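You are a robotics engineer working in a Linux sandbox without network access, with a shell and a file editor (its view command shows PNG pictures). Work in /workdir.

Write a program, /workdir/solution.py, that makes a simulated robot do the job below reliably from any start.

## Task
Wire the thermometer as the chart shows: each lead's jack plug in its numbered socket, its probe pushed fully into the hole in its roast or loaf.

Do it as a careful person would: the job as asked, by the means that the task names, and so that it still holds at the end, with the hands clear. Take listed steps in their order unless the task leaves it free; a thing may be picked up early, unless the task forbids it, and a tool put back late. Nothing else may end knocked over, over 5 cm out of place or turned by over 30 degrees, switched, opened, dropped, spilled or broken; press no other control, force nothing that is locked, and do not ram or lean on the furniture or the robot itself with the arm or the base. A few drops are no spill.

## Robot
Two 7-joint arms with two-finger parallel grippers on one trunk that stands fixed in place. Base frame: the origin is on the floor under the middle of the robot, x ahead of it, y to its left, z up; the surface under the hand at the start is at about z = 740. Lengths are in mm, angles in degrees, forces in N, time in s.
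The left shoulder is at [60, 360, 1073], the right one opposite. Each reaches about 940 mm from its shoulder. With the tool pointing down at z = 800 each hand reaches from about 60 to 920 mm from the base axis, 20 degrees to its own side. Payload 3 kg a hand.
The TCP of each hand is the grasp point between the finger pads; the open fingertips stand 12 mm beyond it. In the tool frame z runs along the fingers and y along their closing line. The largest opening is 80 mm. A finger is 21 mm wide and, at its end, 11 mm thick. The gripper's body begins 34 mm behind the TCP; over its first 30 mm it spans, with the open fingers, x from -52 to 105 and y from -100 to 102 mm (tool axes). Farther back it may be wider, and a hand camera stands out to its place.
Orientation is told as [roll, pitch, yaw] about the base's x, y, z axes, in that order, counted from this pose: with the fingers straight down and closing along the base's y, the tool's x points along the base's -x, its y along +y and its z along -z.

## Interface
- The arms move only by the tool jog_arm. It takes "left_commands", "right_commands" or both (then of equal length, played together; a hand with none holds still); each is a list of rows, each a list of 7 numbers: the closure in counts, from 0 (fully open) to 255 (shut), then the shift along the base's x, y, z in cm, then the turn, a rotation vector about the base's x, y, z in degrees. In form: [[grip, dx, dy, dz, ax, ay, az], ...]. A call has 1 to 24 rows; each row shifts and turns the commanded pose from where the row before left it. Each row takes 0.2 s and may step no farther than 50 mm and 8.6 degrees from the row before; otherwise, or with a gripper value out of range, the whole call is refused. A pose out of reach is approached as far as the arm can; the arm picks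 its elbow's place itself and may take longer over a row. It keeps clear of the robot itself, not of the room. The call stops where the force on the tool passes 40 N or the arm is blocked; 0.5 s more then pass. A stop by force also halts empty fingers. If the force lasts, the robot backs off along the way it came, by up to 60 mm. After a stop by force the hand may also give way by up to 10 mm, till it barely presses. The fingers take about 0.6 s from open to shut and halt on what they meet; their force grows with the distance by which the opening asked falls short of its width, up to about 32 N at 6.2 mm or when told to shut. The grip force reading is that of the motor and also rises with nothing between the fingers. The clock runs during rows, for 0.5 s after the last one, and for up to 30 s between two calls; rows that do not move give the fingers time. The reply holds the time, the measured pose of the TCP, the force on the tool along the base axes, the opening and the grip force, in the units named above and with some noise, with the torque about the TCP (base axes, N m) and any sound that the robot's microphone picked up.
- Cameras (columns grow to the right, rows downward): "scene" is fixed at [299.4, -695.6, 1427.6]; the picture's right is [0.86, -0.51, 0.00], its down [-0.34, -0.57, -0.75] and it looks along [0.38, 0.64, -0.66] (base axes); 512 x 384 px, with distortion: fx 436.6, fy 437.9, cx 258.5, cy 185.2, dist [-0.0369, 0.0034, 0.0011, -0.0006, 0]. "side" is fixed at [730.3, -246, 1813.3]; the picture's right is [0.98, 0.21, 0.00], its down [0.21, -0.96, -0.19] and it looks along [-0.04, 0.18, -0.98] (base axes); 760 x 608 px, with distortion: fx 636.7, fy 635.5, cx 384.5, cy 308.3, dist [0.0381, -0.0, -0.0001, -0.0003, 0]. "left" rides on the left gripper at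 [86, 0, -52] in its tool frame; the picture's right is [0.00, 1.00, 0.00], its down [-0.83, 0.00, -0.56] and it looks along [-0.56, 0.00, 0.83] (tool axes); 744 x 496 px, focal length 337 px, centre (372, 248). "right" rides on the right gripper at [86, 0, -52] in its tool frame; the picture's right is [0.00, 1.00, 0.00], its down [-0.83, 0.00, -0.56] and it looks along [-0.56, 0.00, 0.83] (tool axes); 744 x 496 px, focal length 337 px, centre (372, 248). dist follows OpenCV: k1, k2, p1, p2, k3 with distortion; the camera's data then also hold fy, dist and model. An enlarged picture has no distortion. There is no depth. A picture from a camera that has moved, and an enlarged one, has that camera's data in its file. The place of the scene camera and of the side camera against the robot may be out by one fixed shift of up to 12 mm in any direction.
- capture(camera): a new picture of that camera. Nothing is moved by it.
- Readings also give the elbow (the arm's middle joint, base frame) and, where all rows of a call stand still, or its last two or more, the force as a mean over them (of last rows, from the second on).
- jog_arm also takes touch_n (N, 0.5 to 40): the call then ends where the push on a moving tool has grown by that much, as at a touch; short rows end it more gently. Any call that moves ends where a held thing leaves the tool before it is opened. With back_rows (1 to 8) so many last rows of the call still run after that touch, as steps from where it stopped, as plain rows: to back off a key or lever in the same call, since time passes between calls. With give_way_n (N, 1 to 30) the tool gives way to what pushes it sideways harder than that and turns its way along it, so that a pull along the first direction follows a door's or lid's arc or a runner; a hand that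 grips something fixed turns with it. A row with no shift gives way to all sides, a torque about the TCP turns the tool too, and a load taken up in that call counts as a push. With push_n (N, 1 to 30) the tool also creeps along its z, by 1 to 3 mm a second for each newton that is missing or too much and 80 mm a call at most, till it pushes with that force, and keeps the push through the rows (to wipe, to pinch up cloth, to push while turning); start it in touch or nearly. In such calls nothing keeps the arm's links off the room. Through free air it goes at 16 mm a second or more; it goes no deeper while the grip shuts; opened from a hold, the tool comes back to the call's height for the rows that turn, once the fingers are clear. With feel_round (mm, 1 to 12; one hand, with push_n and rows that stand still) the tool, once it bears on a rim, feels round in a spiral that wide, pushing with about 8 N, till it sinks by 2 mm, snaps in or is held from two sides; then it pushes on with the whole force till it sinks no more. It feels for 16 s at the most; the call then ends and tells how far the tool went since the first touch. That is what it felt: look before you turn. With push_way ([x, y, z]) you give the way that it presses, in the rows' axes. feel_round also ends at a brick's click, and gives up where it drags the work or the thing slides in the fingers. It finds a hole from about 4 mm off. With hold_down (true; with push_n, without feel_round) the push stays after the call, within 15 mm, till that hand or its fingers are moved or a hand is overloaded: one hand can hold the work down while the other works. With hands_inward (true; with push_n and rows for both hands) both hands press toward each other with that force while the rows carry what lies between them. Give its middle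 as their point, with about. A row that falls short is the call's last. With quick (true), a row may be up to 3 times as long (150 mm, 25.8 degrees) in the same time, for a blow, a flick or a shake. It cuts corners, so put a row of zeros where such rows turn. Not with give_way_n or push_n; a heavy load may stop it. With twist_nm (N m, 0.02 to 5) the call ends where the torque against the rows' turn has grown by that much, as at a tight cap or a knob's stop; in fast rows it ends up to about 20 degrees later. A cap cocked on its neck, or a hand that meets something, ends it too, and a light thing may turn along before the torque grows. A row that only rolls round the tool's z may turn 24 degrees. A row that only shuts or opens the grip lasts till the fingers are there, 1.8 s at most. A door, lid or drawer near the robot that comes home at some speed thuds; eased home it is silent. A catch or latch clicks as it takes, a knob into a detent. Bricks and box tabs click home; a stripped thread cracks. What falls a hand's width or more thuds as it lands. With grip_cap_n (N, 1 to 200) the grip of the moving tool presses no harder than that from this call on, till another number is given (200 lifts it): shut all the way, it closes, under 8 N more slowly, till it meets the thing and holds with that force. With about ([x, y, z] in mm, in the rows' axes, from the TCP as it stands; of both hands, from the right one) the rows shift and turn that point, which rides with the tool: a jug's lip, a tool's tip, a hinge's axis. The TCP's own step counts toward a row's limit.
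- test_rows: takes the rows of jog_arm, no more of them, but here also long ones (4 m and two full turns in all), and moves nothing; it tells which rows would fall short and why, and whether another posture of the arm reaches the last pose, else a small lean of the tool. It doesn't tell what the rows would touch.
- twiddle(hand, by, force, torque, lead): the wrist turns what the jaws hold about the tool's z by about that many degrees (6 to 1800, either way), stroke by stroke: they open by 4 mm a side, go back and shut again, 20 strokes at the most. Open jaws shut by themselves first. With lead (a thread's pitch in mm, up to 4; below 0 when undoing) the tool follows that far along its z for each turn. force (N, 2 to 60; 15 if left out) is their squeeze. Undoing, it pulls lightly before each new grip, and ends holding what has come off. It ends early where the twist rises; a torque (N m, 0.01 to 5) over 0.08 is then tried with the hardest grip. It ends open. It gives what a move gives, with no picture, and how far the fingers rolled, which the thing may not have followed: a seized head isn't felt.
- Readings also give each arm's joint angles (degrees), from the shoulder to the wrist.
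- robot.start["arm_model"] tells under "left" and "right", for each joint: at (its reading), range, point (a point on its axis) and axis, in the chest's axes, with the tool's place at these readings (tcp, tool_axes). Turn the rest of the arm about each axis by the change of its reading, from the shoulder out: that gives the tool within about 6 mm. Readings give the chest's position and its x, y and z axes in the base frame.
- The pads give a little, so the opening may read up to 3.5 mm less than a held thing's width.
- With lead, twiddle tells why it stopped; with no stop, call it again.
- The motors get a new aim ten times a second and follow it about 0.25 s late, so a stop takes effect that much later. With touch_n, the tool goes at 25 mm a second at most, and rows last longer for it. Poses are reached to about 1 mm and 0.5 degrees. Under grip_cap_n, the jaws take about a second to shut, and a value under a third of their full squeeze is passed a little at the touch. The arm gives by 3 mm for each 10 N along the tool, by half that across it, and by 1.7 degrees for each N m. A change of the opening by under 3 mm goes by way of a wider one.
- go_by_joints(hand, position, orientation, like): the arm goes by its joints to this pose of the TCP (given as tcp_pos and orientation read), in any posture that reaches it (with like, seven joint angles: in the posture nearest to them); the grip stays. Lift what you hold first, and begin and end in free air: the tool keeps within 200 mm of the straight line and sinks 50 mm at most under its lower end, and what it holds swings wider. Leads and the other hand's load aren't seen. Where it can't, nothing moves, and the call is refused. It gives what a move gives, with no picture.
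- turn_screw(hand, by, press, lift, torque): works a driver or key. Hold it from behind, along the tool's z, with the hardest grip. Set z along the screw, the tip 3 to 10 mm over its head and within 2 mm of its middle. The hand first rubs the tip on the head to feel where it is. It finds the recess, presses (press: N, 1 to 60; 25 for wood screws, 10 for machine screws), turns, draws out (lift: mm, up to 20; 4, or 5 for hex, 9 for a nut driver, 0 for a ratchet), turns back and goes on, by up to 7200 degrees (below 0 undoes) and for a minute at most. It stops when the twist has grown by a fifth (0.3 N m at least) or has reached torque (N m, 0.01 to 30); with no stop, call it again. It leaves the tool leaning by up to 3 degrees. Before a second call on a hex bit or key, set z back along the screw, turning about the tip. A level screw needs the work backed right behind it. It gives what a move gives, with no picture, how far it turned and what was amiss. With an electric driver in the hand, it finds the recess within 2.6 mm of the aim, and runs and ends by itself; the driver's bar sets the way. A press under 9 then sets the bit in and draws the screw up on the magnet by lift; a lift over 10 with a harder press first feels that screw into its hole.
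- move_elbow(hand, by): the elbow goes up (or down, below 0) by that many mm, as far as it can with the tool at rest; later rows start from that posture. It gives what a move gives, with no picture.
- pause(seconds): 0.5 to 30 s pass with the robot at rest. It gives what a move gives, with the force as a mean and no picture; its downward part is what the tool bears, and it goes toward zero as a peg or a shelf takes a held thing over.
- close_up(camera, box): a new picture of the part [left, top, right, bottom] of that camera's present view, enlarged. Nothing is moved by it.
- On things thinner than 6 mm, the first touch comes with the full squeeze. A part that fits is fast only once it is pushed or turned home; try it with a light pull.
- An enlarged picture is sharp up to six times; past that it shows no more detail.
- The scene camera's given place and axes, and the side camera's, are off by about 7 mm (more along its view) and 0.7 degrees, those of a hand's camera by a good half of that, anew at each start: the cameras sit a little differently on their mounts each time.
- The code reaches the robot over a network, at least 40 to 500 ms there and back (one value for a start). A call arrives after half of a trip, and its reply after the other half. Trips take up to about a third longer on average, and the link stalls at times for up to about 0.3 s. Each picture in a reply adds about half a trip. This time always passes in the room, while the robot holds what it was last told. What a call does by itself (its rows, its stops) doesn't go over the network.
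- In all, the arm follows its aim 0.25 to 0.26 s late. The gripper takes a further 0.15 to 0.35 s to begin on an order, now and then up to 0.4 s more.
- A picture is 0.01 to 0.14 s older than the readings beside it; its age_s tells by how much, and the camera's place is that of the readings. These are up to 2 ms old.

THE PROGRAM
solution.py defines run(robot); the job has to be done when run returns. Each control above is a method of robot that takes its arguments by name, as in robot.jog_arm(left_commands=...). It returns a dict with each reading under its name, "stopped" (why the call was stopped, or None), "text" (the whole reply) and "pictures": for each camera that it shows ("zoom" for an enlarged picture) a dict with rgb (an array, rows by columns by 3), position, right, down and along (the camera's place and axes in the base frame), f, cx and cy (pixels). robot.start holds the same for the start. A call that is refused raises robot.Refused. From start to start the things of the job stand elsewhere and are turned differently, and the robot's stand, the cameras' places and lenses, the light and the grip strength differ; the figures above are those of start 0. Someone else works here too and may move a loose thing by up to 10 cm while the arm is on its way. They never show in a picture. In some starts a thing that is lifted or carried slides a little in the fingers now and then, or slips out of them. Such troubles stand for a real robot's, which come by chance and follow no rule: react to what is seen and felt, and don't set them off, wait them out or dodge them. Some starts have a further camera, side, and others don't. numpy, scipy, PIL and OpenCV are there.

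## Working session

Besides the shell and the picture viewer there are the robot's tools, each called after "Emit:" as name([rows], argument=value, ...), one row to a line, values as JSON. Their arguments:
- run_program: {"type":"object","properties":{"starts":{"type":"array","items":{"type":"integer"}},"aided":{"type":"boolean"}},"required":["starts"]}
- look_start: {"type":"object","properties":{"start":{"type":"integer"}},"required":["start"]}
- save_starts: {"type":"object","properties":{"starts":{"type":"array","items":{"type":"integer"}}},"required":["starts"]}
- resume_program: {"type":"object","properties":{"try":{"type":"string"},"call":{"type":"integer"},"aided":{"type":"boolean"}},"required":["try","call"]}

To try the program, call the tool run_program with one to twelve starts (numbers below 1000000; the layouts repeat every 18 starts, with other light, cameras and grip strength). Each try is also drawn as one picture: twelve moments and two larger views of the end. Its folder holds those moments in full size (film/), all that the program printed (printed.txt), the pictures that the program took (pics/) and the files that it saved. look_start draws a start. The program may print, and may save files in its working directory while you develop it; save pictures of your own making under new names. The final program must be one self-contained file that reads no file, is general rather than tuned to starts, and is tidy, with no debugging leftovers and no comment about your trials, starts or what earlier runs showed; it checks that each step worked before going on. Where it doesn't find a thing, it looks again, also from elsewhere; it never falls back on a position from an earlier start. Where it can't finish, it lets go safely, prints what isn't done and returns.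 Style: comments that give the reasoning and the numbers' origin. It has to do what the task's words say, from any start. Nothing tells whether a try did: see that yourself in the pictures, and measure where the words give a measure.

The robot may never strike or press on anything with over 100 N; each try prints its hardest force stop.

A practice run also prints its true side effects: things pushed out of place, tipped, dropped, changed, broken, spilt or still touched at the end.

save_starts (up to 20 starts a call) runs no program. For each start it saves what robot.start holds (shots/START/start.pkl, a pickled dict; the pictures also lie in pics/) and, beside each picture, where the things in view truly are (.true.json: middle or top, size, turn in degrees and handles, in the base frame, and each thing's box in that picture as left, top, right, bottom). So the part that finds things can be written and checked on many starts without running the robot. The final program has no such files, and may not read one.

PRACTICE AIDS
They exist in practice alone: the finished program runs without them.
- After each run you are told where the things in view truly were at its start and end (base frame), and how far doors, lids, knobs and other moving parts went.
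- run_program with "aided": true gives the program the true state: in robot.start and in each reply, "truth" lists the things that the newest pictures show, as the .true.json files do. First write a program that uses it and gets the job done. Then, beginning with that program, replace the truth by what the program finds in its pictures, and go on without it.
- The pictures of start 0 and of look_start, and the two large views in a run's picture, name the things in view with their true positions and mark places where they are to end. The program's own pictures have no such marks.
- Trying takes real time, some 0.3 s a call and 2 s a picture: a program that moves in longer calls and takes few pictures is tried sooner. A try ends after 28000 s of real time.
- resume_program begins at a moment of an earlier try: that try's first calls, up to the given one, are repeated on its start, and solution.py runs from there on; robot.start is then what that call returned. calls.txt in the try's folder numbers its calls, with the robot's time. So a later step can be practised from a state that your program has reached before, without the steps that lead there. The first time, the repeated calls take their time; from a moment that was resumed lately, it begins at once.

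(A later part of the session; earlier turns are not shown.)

```bash
cd /workdir && cat dev/src/g_layout.py dev/src/h_job.py; cat dev/dbg.py
```

```text
# ------------------------------------------------------------------ getting at the ends

def footprint(at, yaw, radius):
    """The ground that the open fingertips take up on both sides of what they are to grip."""
    across = np.arange(radius + 1.5, radius + 18, 1.5)
    return np.r_[at[:2], TABLE + 2] + grid(np.arange(-10, 13, 1.5), np.r_[across, -across], [0]) @ frame(yaw).T


def lane(target):
    """The ground that a seated end and the raised loop of its cable keep the hand from."""
    return target.at + grid(np.arange(-190, -20, 10), np.arange(-35, 36, 10), [0]) @ target.axes.T


class Layout:
    """The loose ends at one moment: what is in the way of each, and how to free it."""

    def __init__(self, survey, loose, blocks, missed):
        self.survey, self.loose, self.blocks = survey, loose, blocks
        self.missed = missed            # places where the fingers have come down in vain

    def near(self, end, points, margin=0):
        """The other loose ends within `margin` of these points."""
        return [other for other in self.loose if other is not end and other.distance(points).min() <= margin]

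    def misses(self, at):
        return sum(np.linalg.norm((at - place)[:2]) < 8 for place in self.missed)

    def landing(self, end):
        return footprint(grasp_pose(end)[0], end.yaw, end.shape.radius)

    def cover(self, end):
        """How far an end has to be drawn back to come out from under other cables."""
        back = np.arange(end.shape.point + end.shape.body + 8.0)
        crossed = self.survey.foreign(end.colour, end.tip - np.outer(back, end.way)) > 0.6
        return back[crossed].max() + 12 if crossed.sum() > 2 else 0

    def raking(self, end):
        """For an end that lies too near the tins for the hand's wide body: the pose to land in
        behind it, how far to draw, and the ground that it sweeps.  None if it can be gripped as it lies."""
        tcp, tool = grasp_pose(end)
        need = next((d for d in range(0, 200, 4) if clearance(tcp - [d, 0, 0], tool, 20, self.blocks) > 4), 200)
        if need == 0:
            return None
        # Drawn by its neck it keeps its heading; drawn by its body it turns toward the robot,
        # where the wrists can't follow.  The fingertips' rear edge is 9 mm from the TCP.
        neck = end.at - end.way * (end.shape.body / 2 + 16)
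        poses = [self.rake_pose(np.r_[at[0] + behind, at[1], FINGERTIPS_DOWN])
                 for at, behind in ((neck, 17), (neck, 12), (neck, 7), (end.at, end.shape.radius + 11))]
        start, tool = max(poses, key=lambda pose: min(clearance(*pose, 0, self.blocks), 3) - 3 * self.misses(pose[0]))
        swept = end.spine()[:, None] - grid(np.arange(0, need + 38, 6), [0], [0])
        return (start, tool), start[0] - end.at[0] + need, swept.reshape(-1, 3)

    def rake_pose(self, at):
        """With the hand's wide body turned away from whatever stands tall near it."""
        tall = [block for block in self.blocks if block.name != "tin"]
        return at, max((tool_pose(yaw, RAKE_LEAN) for yaw in (0, 5, -5, 10, -10, 15, -15)),
                       key=lambda tool: min(clearance(at, tool, 0, tall), 15))

    def pinches(self, end):
        """[(cost, place, heading, radius)]: where its body or cable can be pinched, best first."""
        half, cover = end.shape.body / 2, self.cover(end)
        spots = [(abs(x) / 40, end.at + end.way * x, end.yaw, end.shape.radius) for x in (0, 6 - half, half - 6)
                 if half + end.shape.point - x > cover]
        spots += [(1 + k / 4, at, yaw, CABLE_RADIUS) for k, (at, yaw) in enumerate(self.survey.trace(end)[1:12])]
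        found = []
        for cost, at, yaw, radius in spots:
            landing = footprint(at, yaw, radius)
            between = at + grid(np.arange(-10, 11), (-radius, 0, radius), [0]) @ frame(yaw).T
            if not self.near(end, landing):
                # A finger that rests on another cable still gets hold of a body, but not of a cable.
                cost += self.survey.foreign(end.colour, landing).mean() * (40 if radius == CABLE_RADIUS else 6)
                cost += 30 * self.survey.foreign(end.colour, between).mean() + 3 * self.misses(at)
                found.append((cost, at, yaw, radius))
        return sorted(found, key=lambda spot: spot[0])

    def free_places(self, end, goal, anchor, keep_off):
        """The end as it might be laid, best first: on bare wood away from the table's edge, clear
        of the other ends, near its `goal`, within the cable's reach of the lead's other end
        `anchor` (a loose one would merely follow), and off the (weight, points) of `keep_off`."""
        places = grid(goal.at[0] - np.arange(105, 230, 12), end.at[1] + np.arange(-240, 241, 12), [end.shape.lying])
        span = max(LEAD_REACH, np.linalg.norm((end.at - anchor.at)[:2]))
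        stretch = np.maximum(np.linalg.norm((places - anchor.at)[:, :2], axis=1) - span, 0)
        options = []
        # Both wrists turn at least 100 degrees either way, and the cable turns it back a little.
        for yaw in [-60, 60] + ([end.yaw] if abs(end.yaw) < 100 else []):
            model = end.posed(np.zeros(3), frame(yaw))
            spines = places[:, None] + model.spine()
            around = places[:, None] + grid(np.arange(-35, 36, 5), np.arange(-30, 31, 5), [-4]) @ model.axes.T
            change = np.linalg.norm((places - end.at)[:, :2], axis=1) / 100 + abs(wrap(yaw - end.yaw)) / 60
            cost = (change + 9 * (change < 0.35) + np.abs(places[:, 1] - goal.at[1]) / 400
                    + 8 * self.survey.at("covered", around).mean(1) + stretch / (100 if anchor in self.loose else 5)
                    + np.maximum(self.survey.edge + 85 - places[:, 0], 0) / 10)
            for other in self.loose:
                if other is not end:
                    cost += np.maximum(38 - other.distance(spines).min(1), 0) / 6
            for weight, points in keep_off:
                cost += weight * np.clip(1.5 - KDTree(points[:, :2]).query(spines[..., :2])[0].min(1) / 14, 0, 1)
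            options += [(cost[i], model.posed(places[i], model.axes)) for i in np.argsort(cost)[:40]]
        for _, laid in sorted(options, key=lambda option: option[0]):
            if clearance(*grasp_pose(laid), 20, self.blocks) > 10:
                yield laid

    def moves(self, end, places):
        """(cost, radius, path) for laying an end at one of `places`, best first.  The path: pinch,
        draw it out from under other cables, lift it over the other ends, carry."""
        draw = -self.cover(end) * frame(end.yaw)[:, 0]
        places = list(itertools.islice(places, 4))
        for (cost, at, yaw, radius), laid in itertools.product(self.pinches(end), places):
            swing = wrap(laid.yaw - end.yaw)
            yaw = wrap(yaw + swing / 2 + np.array([0, 180]))
            yaw = yaw[np.abs(yaw).argmin()] - swing / 2     # the fingers fit either way round
            start = np.r_[at[:2], UPRIGHT_DOWN]
            lifted = start + draw + UP * 35
            there = np.r_[(laid.at + turn(UP * swing) @ (at - end.at))[:2], lifted[2]]
            path = [(position, tool_pose(yaw + share * swing, 0)) for position, share in (
                (start, 0), (start + draw + UP * 3, 0), (lifted, 0), ((lifted + there) / 2, 0.5), (there, 1))]
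            if all(clearance(*pose, 20, self.blocks) > 4 for pose in path + [(there - UP * 35, path[-1][1])]):
                yield cost, radius, path


# ------------------------------------------------------------------------------- the job

ENDS = list(itertools.product(COLOURS, (PLUG, PROBE)))
# Where the hand cameras look down from (x, and y from the thermometer's middle): the first
# shows the whole of the table's front, the others look round what may hide an end.
VANTAGES = ((570, 280), (560, 160), (540, 400))


class Wiring:
    """Looks at the table, takes the easiest next step, and looks again."""

    def __init__(self, robot):
        latest = dict(robot.start)
        self.hands = {name: Hand(robot, name, latest) for name in HANDS}
        self.middle = 0.0                   # y of the thermometer
        self.chart = self.sockets = None
        self.holes, self.faces = {}, {}     # by food: its hole, and the colour round that
        self.tins = {}                      # by hand: the two foods on its side, and their tin
        self.snapped, self.seated = set(), set()    # heard going home; also seen to be there still
        self.effort = dict.fromkeys(ENDS, 0)        # what has been spent on each end so far
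        self.relaid, self.raked = dict.fromkeys(ENDS, 0), dict.fromkeys(ENDS, 0)    # how often
        self.awkward = set()                # ends that have to be laid anew before the next grip
        self.doubted, self.missed = [], []
        self.stale = False                  # whether the fixtures may no longer stand where they were seen

    # ---- looking

    def park(self, hand, vantage=VANTAGES[0]):
        """Let go, then up and aside, where the camera sees its half of the table from above."""
        if hand.tcp[2] < ABOVE_ALL - 10:
            if hand.opening < 16:
                hand.open_to(hand.opening + 9)
            hand.shift([-10, 0, ABOVE_ALL - hand.tcp[2]], step=25)
        hand.grip = 0
        hand.aim_camera([vantage[0], self.middle + vantage[1] * SIDE[hand.name], TABLE + 330], -12)

    def make_way(self, hand, poses):
        """The idle hand keeps 230 mm aside of the other's path: each is 204 mm wide."""
        idle = next(other for other in self.hands.values() if other is not hand)
        aside = 230 + max((position[1] - self.middle) * SIDE[idle.name] for position, _ in poses)
        if aside > VANTAGES[0][1] + 30:
            self.park(idle, (VANTAGES[0][0] - 60, aside + 100))

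    def calibrate_cameras(self):
        for hand in self.hands.values():
            for vantage in VANTAGES:
                self.park(hand, vantage)
                hand.mount, quality = calibrate(hand.picture([130, 200, 614, 496]), hand.opening)
                if quality > 0.6:
                    break
            else:
                raise Trouble(f"the {hand.name} camera does not show its fingers")

    def search(self, hand, eyes, lean, find, what):
        """Look from one place after another till `find` makes something of the picture."""
        for eye in eyes:
            hand.aim_camera(eye, lean)
            found = find()
            if found is not None:
                return found
        raise Trouble(f"{what} was not found")

    def free_sockets(self):
        taken = [k for k, (colour, _) in enumerate(self.chart or []) if (colour, PLUG) in self.seated]
        return np.delete(SOCKET_OFFSETS, taken)

    def locate_sockets(self, hand):
        for shifts in ((0, 120, -120, 240, -240), (0, 20, -20)):    # find it, then face it squarely
            self.sockets = self.search(hand, [(540, self.middle + y, TABLE + 190) for y in shifts], 15,
                                       lambda: find_thermometer(hand.look(), self.free_sockets()), "the thermometer")
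            squarely = abs(self.sockets.at[1] - self.middle) < 60
            self.middle = self.sockets.at[1]
            if squarely:
                break

    def search_tin(self, hand, pick):
        """A tin stands on each side of the thermometer; `pick` chooses among the holes seen there."""
        side = SIDE[hand.name]
        eyes = [(x, self.middle + side * y, TABLE + z)
                for x, y, z in ((540, 265, 190), (560, 230, 160), (560, 330, 170), (600, 280, 220), (480, 280, 190))]
        return self.search(hand, eyes, 15, lambda: pick([hole for hole in find_holes(hand.look())
                                                         if (hole[0][1] - self.middle) * side > 90]),
                           f"the food on the {hand.name}")

    def note_tin(self, hand, foods, pair):
        for food, (hole, face) in zip(foods, pair):
            self.holes[food], self.faces[food] = hole, face
        self.tins[hand.name] = foods, Target((pair[0][0].at + pair[1][0].at) / 2, pair[0][0].yaw)

    def look_round(self):
        self.calibrate_cameras()
        hand = self.hands["left"]
        self.locate_sockets(hand)
        eyes = [(x, self.middle + y, TABLE + z) for x, y, z in ((600, 0, 440), (640, 70, 400), (620, -70, 470))]
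        boxes = itertools.cycle(([120, 0, 624, 336], None))
        self.chart = self.search(hand, [eye for eye in eyes for _ in range(2)], 32,
                                 lambda: read_chart(hand.look(next(boxes))), "the chart")
        pairs = [self.search_tin(hand, pair_holes) for hand in self.hands.values()]
        foods, _ = name_foods([face for pair in pairs for _, face in pair], FOOD_FACES)
        for k, hand in enumerate(self.hands.values()):
            self.note_tin(hand, foods[2 * k:2 * k + 2], pairs[k])

    def look_again(self):
        """Find the empty sockets and holes anew: what holds them may have been shoved or moved."""
        for hand in self.hands.values():
            self.park(hand)
        if len(self.free_sockets()):
            self.locate_sockets(self.hands["left"])
        for name, (foods, _) in self.tins.items():
            empty = [food for colour, food in self.chart if food in foods and (colour, PROBE) not in self.seated]
            if len(empty) == 2:
                self.note_tin(self.hands[name], foods, self.search_tin(self.hands[name], pair_holes))
            elif empty:
                self.holes[empty[0]].at = self.search_tin(self.hands[name], lambda holes: self.hole_of(empty[0], holes))

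    def hole_of(self, food, holes):
        """Which of these holes is the food's, or None.  The faces' hues differ by 0.2 or more."""
        alike = [at for at, face in holes if np.hypot(*np.subtract(ratios(face), ratios(self.faces[food]))) < 0.12]
        return min(alike, key=lambda at: np.linalg.norm(at - self.holes[food].at), default=None)

    def socket(self, colour):
        return [other for other, _ in self.chart].index(colour)

    def target(self, colour, shape):
        if shape is PROBE:
            return self.holes[dict(self.chart)[colour]]
        return Target(self.sockets.at + self.sockets.axes[:, 1] * SOCKET_OFFSETS[self.socket(colour)], self.sockets.yaw)

    def at_home(self, colour, shape):
        mouth = self.target(colour, shape)
        return End(colour, shape, mouth.at - mouth.axes[:, 0] * shape.body / 2, mouth.axes)

    def fixtures(self):
        """What stands up from the table.  The sizes were measured in the pictures."""
        return ([Block("thermometer", self.sockets, (0, 100), 85, THERMOMETER_TOP)]
                + [Block(food, hole, (0, 175), 55, FOOD_TOP) for food, hole in self.holes.items()]
                + [Block("tin", tin, (-17, 190), 145, TABLE + 18) for _, tin in self.tins.values()])

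    def blocks(self):
        """The fixtures and the seated ends, with the stiff start of their cables."""
        return self.fixtures() + [Block("end", self.target(colour, shape), (-shape.body - 16, 0), shape.radius,
< truncated lines 264-277 >
...urvey, loose = max(((survey, [end for end in ends if end.key not in self.seated]) for survey, ends in seen),
                                key=lambda sight: len(sight[1]))
            if len(self.seated) + len(loose) == len(ENDS):
                break
        for hand in self.hands.values() if len(seen) > 1 else ():
            self.park(hand)
        return Layout(survey, loose, self.blocks(), self.missed)

    # ---- choosing

    def hands_for(self, y):
        return [self.hands[name] for name in (HANDS if y > self.middle else HANDS[::-1])]

    def moving(self, layout, end, ground=None):
        """(cost, step) for laying an end elsewhere, off the `ground` that another needs; or None."""
        other = end.colour, PROBE if end.shape is PLUG else PLUG
        anchor = next((e for e in layout.loose if e.key == other), self.at_home(*other))
        keep_off = [(1, lane(self.target(*key))) for key in ENDS
                    if key != end.key and (key in self.seated or end.shape is PROBE)]
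        keep_off += [] if ground is None else [(8, ground)]
        places = layout.free_places(end, self.target(*end.key), anchor, keep_off)
        moves = list(itertools.islice(layout.moves(end, places), 8))
        return (3 + moves[0][0] + 2 * self.relaid[end.key], lambda: self.move(end, moves)) if moves else None

    def next_for(self, layout, end):
        """(cost, step) of what is best done next for one end."""
        raking, landing = layout.raking(end), layout.landing(end)
        cables = layout.survey.foreign(end.colour, landing).mean()
        direct, ground = (6 * cables, lambda: self.seat(end)), lane(self.target(*end.key))
        awkward = end.key in self.awkward or abs(end.yaw) > 125     # beyond that the wrists can't turn
        if raking:
            pose, distance, ground = raking
            direct = 2.5 + self.raked[end.key], lambda: self.rake(end, pose, distance)
            awkward |= self.raked[end.key] > 2 or distance < 10
        elif layout.near(end, landing):
            ground, awkward = landing, True
        elif layout.cover(end):
            awkward = True
        # These had better be laid elsewhere first, if that can be done.
        options = [self.moving(layout, other, ground) for other in layout.near(end, ground, 4)]
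        options += [self.moving(layout, end)] if awkward else []
        options.append((direct[0] + 6 * bool(options) + 6 * awkward, direct[1]))
        return min(filter(None, options), key=lambda option: option[0])

    def choose(self, layout):
        """The end to work for and the step to take, or None."""
        options, best = [], (np.inf, None)
        for end in layout.loose:
            # Near the table's edge, a push of its own or another cable could send it over.
            at_risk = end.at[0] < layout.survey.edge + 27
            if end.shape is PLUG or (end.colour, PLUG) in self.seated:      # the task names the plug first
                # A seated probe's loop falls over the other ends, the more the farther out it is.
                rank = (end.shape is PROBE) * (25 + abs(self.target(*end.key).at[1] - self.middle) / 100)
                options.append((rank + 1.5 * self.effort[end.key] - 3 * at_risk, end))
            if at_risk and end.shape is PROBE and any(other.shape is PLUG for other in layout.loose):
                cost, step = self.moving(layout, end) or (np.inf, None)
                best = min(best, (cost - 5, (end, step)), key=lambda option: option[0])
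        for rank, end in sorted(options, key=lambda option: option[0]):
            if rank < best[0]:
                cost, step = self.next_for(layout, end)
                best = min(best, (rank + cost, (end, step)), key=lambda option: option[0])
        return best[1]

    def rolls(self, held, target):
        """Rolls about the end's axis, best first: the hand's wide body has to pass the
        neighbours that stand farther forward than the target."""
        own = "thermometer" if held.shape is PLUG else dict(self.chart)[held.colour]
        blocks = [block for block in self.blocks() if block.name != own]

        def room(roll):
            poses = [holding_pose(held, target, gap, roll) for gap in (10, -held.shape.point - 3)]
            return min(clearance(tcp, tool, 20, blocks) for tcp, tool in poses)

        rooms = {roll: room(roll) for roll in sorted(range(-30, 31, 10), key=abs)}
        return sorted((roll for roll in rooms if rooms[roll] > min(1, max(rooms.values()) - 1)),
                      key=lambda roll: -min(rooms[roll], 7))

    def carry_path(self, start, held, target, roll):
        """Poses from above the place of picking to before the target.  The hand turns only
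        where its body (radius 112) is clear of all that stands."""
        free = min([self.sockets.at[0] - 8] + [hole.at[0] - 10 for hole in self.holes.values()]) - 120
        tcp, tool = holding_pose(held, target, 30, roll)
        before = tcp - target.axes[:, 0] * max(0, tcp[0] - free)
        return [(np.r_[min(start[0][0], free), start[0][1], CARRY], start[1]),
                (np.r_[before[:2], CARRY], tool), (tcp - UP * 4, tool)]

    # ---- doing

    def rake(self, end, pose, distance):
        self.raked[end.key] += 1
        self.missed.append(pose[0])
        hand = self.hands_for(pose[0][1])[0]
        self.make_way(hand, [pose])
        rake(hand, pose, distance)
        self.awkward.discard(end.key)

    def move(self, end, moves):
        self.relaid[end.key] += 1
        for _, radius, path in moves:
            for hand in self.hands_for(end.at[1]):
                if hand.reaches(from_above(*path[0]) + path[1:]):
                    self.missed.append(path[0][0])
                    self.make_way(hand, path)
                    lay_aside(hand, end.colour, radius, path)
                    return self.awkward.discard(end.key)
        raise Trouble(f"no hand can lay the {end} aside")

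    def seat(self, end):
        target, (tcp, tool) = self.target(*end.key), grasp_pose(end)
        held = end.posed(end.at, frame(end.yaw)).into(tcp, tool)
        try:
            for hand, roll in itertools.product(self.hands_for(end.at[1]), self.rolls(held, target)):
                home = holding_pose(held, target, -end.shape.point - 8, roll)
                path = from_above(tcp, tool) + self.carry_path((tcp, tool), held, target, roll) + [home]
                if hand.reaches(path):
                    break
            else:
                raise Awkward("no hand reaches both it and its place")
            self.make_way(hand, path)
            held = grasp(hand, end)
        except Awkward:
            self.awkward.add(end.key)
            raise
        except NotThere:
            self.doubted.append(end)
            raise

        trail = [(hand.tcp, hand.tool), (np.r_[hand.tcp[:2], CARRY], hand.tool)]
        try:
            carry(hand, *trail[1])
            held = see_held(hand, held)[0]
            entry_tilt(held, target, roll)
            for pose in self.carry_path(trail[1], held, target, roll):
                carry(hand, *pose)
                trail.append(pose)
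            if end.shape is PLUG:
                mouth = PlugInsertion(hand, held, target, roll, self.socket(end.colour), self.free_sockets()).run()
            else:
                mouth = ProbeInsertion(hand, held, target, roll).run()
        except Trouble:
            if hand.opening > GRIPS[end.shape]["held"][0] - 2:
                put_back(hand, trail)
            raise
        hand.open_to(open_for(end.shape.radius) + 2)
        hand.shift(UP * 40 - mouth.axes[:, 0] * 20, step=15)
        self.snapped.add(end.key)
        self.seated.add(end.key)
        shove = (mouth.at - target.at) * [1, 1, 0]
        if end.shape is PROBE:
            target.at = target.at + shove
        elif np.linalg.norm(shove) > 5:
            self.stale = True

    def work(self):
        self.look_round()
        for _ in range(45):             # eight insertions, and room for clearing and for mishaps
            if self.stale:
                self.stale = False
                try:
                    self.look_again()
                except Trouble as trouble:
                    print("Going by the last sight, since", trouble)
            choice = self.choose(self.survey())
            if choice is None:
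                return
            end, step = choice
            try:
                step()
            except Trouble as trouble:
                print(f"{end}: {trouble}")
                self.effort[end.key] += 1
                self.stale = True
            else:
                self.effort[end.key] += 0.3


def run(robot):
    job = Wiring(robot)
    try:
        job.work()
    except Trouble as trouble:
        print("Stopped:", trouble)
    for hand in job.hands.values():
        job.park(hand)
    missing = [f"{colour} {shape.name}" for colour, shape in ENDS if (colour, shape) not in job.seated]
    print("Not done: " + ", ".join(missing) if missing else "All four leads are wired.")


# ================= development harness (not part of the final file) =================
import pickle as _pk, traceback as _tb, sys as _sys
np.set_printoptions(precision=1, suppress=True, linewidth=200)
_LOG=[]; _PICS=[]; _TRUTH={}; _N=[0]; _STATE={}
import re as _re
def _log(*a): _LOG.append(_re.sub(r' +',' ',f"[{_N[0]}] "+" ".join(str(x) for x in a)).replace('[ ','[').replace('. ',' ').replace('.]',']'))
def _caller(k=2):
    names=[f.name for f in _tb.extract_stack()[:-k] if f.name not in('<module>','run','_run','work','w','<lambda>','_run_code','run_path','_run_module_code','_run_module_as_main')]
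    return ">".join([n for n in names if n not in ('shift','play','go','seat','look','look_at')][-2:])
class _Proxy:
    def __init__(s,r): s._r=r; s.start=r.start; s.Refused=r.Refused
    def __getattr__(s,n):
        f=getattr(s._r,n)
        def w(**k):
            r=f(**k); _N[0]+=1
            for t in r.get('truth') or []: _TRUTH[t['name']]=t
            if n=='jog_arm':
                h='left' if 'left_commands' in k else 'right'; rows=np.array(k[h+'_commands']); o={a:(np.round(b,1).tolist()) for a,b in k.items() if 'commands' not in a}
                key=_STATE.get('key'); t=_TRUTH.get(key) if 'truth' in r else None
                _log(_caller(),h[0],len(rows),'g',int(rows[0,0]),rows[:,1:4].sum(0)*10,rows[:,4:].sum(0).round().astype(int) if np.abs(rows[:,4:]).sum()>0.5 else '',' '.join(f'{a[:5]}={b}' for a,b in o.items() if a not in('push_way','about')),'->',np.array(r[h+'_tcp_pos']),np.round(r[h+'_orientation']).astype(int),'F',np.array(r.get(h+'_mean force') or r[h+'_wrist_force']),'w',r[h+'_gripper_width'],(r['stopped'] or '').replace('stopped in ','').replace(' (right hand): the force on the tool','').replace(' (left hand): the force on the tool','')[:48],r.get('heard') or '',
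                     *[f"{a}: {b}"[:150] for a,b in r.items() if 'reach' in a],*(['T',np.array(t['centre']).astype(int),t['tilt']] if t else []))
            if n=='test_rows': _log('test',[(a[:5],b[:120]) for a,b in r.items() if 'short' in a])
            return r
        return w
def _keep(view,tag):
    for p in _PICS[-3:]:
        if p['view'] is view: return p
    _PICS.append(dict(view=view,n=_N[0],tag=tag,lines=[])); return _PICS[-1]
_View=View.__init__
def _vi(s,picture,mount):
    _View(s,picture,mount); _keep(s,_caller(2)); 
View.__init__=_vi
_fe=fit_end
def fit_end(view,end,spread,reach,hidden):
    e,q=_fe(view,end,spread,reach,hidden); p=_keep(view,'')
    for c in (e.shape.corners,e.shape.boot): p['lines'].append(cv2.convexHull(view.project(e.place(c)).astype(np.float32))[:,0])
    p['lines'].append(view.project(e.tip)+np.array([[-2,0],[0,2],[2,0],[0,-2]]))
    p.setdefault('fits',[]).append((end.colour,end.shape.name,end.at,end.axes,spread,reach,q))
    t=_TRUTH.get(e.colour+(' jack plug' if e.shape is PLUG else ' probe')); h=e.into(view.tcp,view.tool)
    if 'find' not in _caller(1): _log('  fit',e,e.at,'yaw %.1f up %.1f q %.2f'%(e.yaw,e.nose_up,q),'tool',h.at,'lean %.1f'%np.degrees(np.arcsin(h.way[2])),*(['err',(e.at+e.way*(3 if e.shape is PLUG else 20)-t['centre'])@frame(e.yaw),t['tilt']] if t else []))
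    return e,q
_fc=fit_marks
def fit_marks(view,target,marks,*a):
    t,q,n=_fc(view,target,marks,*a); p=_keep(view,'')
    for k in range(0,len(marks)-59,60): p['lines'].append(view.project(t.at+marks[k:k+60,0]@t.axes.T))
    _log('  circ',t.at,'yaw %.1f q %.2f n %d'%(t.yaw,q,n)); return t,q,n
def _wrap(cls,name,f):
    g=getattr(cls,name)
    def w(s,*a,**k):
        r=g(s,*a,**k); f(s,r,*a); return r
    setattr(cls,name,w)
def _chosen(s,r,layout):
    _log('LOOSE',*[f"{e} {e.at[:2].round()} {e.yaw:.0f} c{layout.cover(e):.0f};" for e in layout.loose],'GONE' if s.snapped-s.seated else '',*[c+k.name for c,k in s.snapped-s.seated])
    if r: _STATE['key']=r[0].colour+(' jack plug' if r[0].shape is PLUG else ' probe'); _log('CHOOSE',r[0])
_wrap(Wiring,'choose',_chosen)
def _pre(cls,name,f):
    g=getattr(cls,name)
    def w(s,*a,**k):
        f(s,*a); return g(s,*a,**k)
    setattr(cls,name,w)
_STEPS=[]
def _step(*a): _log('STEP',*a); _STEPS.append(f"{_N[0]}:{a[0][0]}-{str(a[1]).split()[0][0]}{str(a[1]).split()[1][1]}")
_pre(Wiring,'seat',lambda s,e:_step('seat',e,e.at,'%.0f'%e.yaw,'-'))
_pre(Wiring,'rake',lambda s,e,a,d:_step('rake',e,a[0],'yaw %.0f'%heading(-a[1][:,0]),'%.0f'%d))
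_pre(Wiring,'move',lambda s,e,m:_step('move',e,'cost %.1f r %.1f'%m[0][:2],m[0][2][0][0],m[0][2][1][0],m[0][2][-1][0]))
_wrap(Insertion,'measure',lambda s,r,*a:r and _log('  off',r[0],'twist',r[1]))
_wrap(Wiring,'look_round',lambda s,r:_log('CHART',s.chart,[(h.mount) for h in s.hands.values()],{n:(h.at,round(h.yaw,1)) for n,h in s.holes.items()}))
_cb=cable_beside
def cable_beside(*a):
    r=_cb(*a); r and _log('BESIDE'); return r
_print=print
def print(*a): _log('PRINT',*a); _print(f"[{_N[0]}]",*a)
_run=run
def run(robot):
    try: _run(_Proxy(robot))
    finally:
        _print(' '.join(_STEPS))
        open('log.txt','w').write("\n".join(_LOG)+"\n")
        for p in _PICS:
            v=p.pop('view'); p['jpg']=cv2.imencode('.jpg',v.rgb[:,:,::-1],[cv2.IMWRITE_JPEG_QUALITY,95])[1]; p['cam']={k:x for k,x in v.__dict__.items() if k!='rgb'}
        _pk.dump(_PICS,open('pics.pkl','wb'))
_la=Wiring.look_again
def _look_again(s):
    a=(s.sockets,{n:h.at.copy() for n,h in s.holes.items()})
    try: _la(s)
    finally: _log('AGAIN',len(s.free_sockets()),s.sockets.at-a[0].at,'%.1f'%(s.sockets.yaw-a[0].yaw),*[(h.at-a[1][n])[:2] for n,h in s.holes.items()])
Wiring.look_again=_look_again
_cs=PlugInsertion.check_socket
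def _check(s):
    k=len(_LOG)
    try: _cs(s)
    finally:
        r=[_re.search(r'q (\S+) n (\d+)',l) for l in _LOG[k:] if 'circ' in l]; del _LOG[k:]
        _log('SOCKET',s.socket,[int(float(m[1])*int(m[2])) for m in r])
PlugInsertion.check_socket=_check
```

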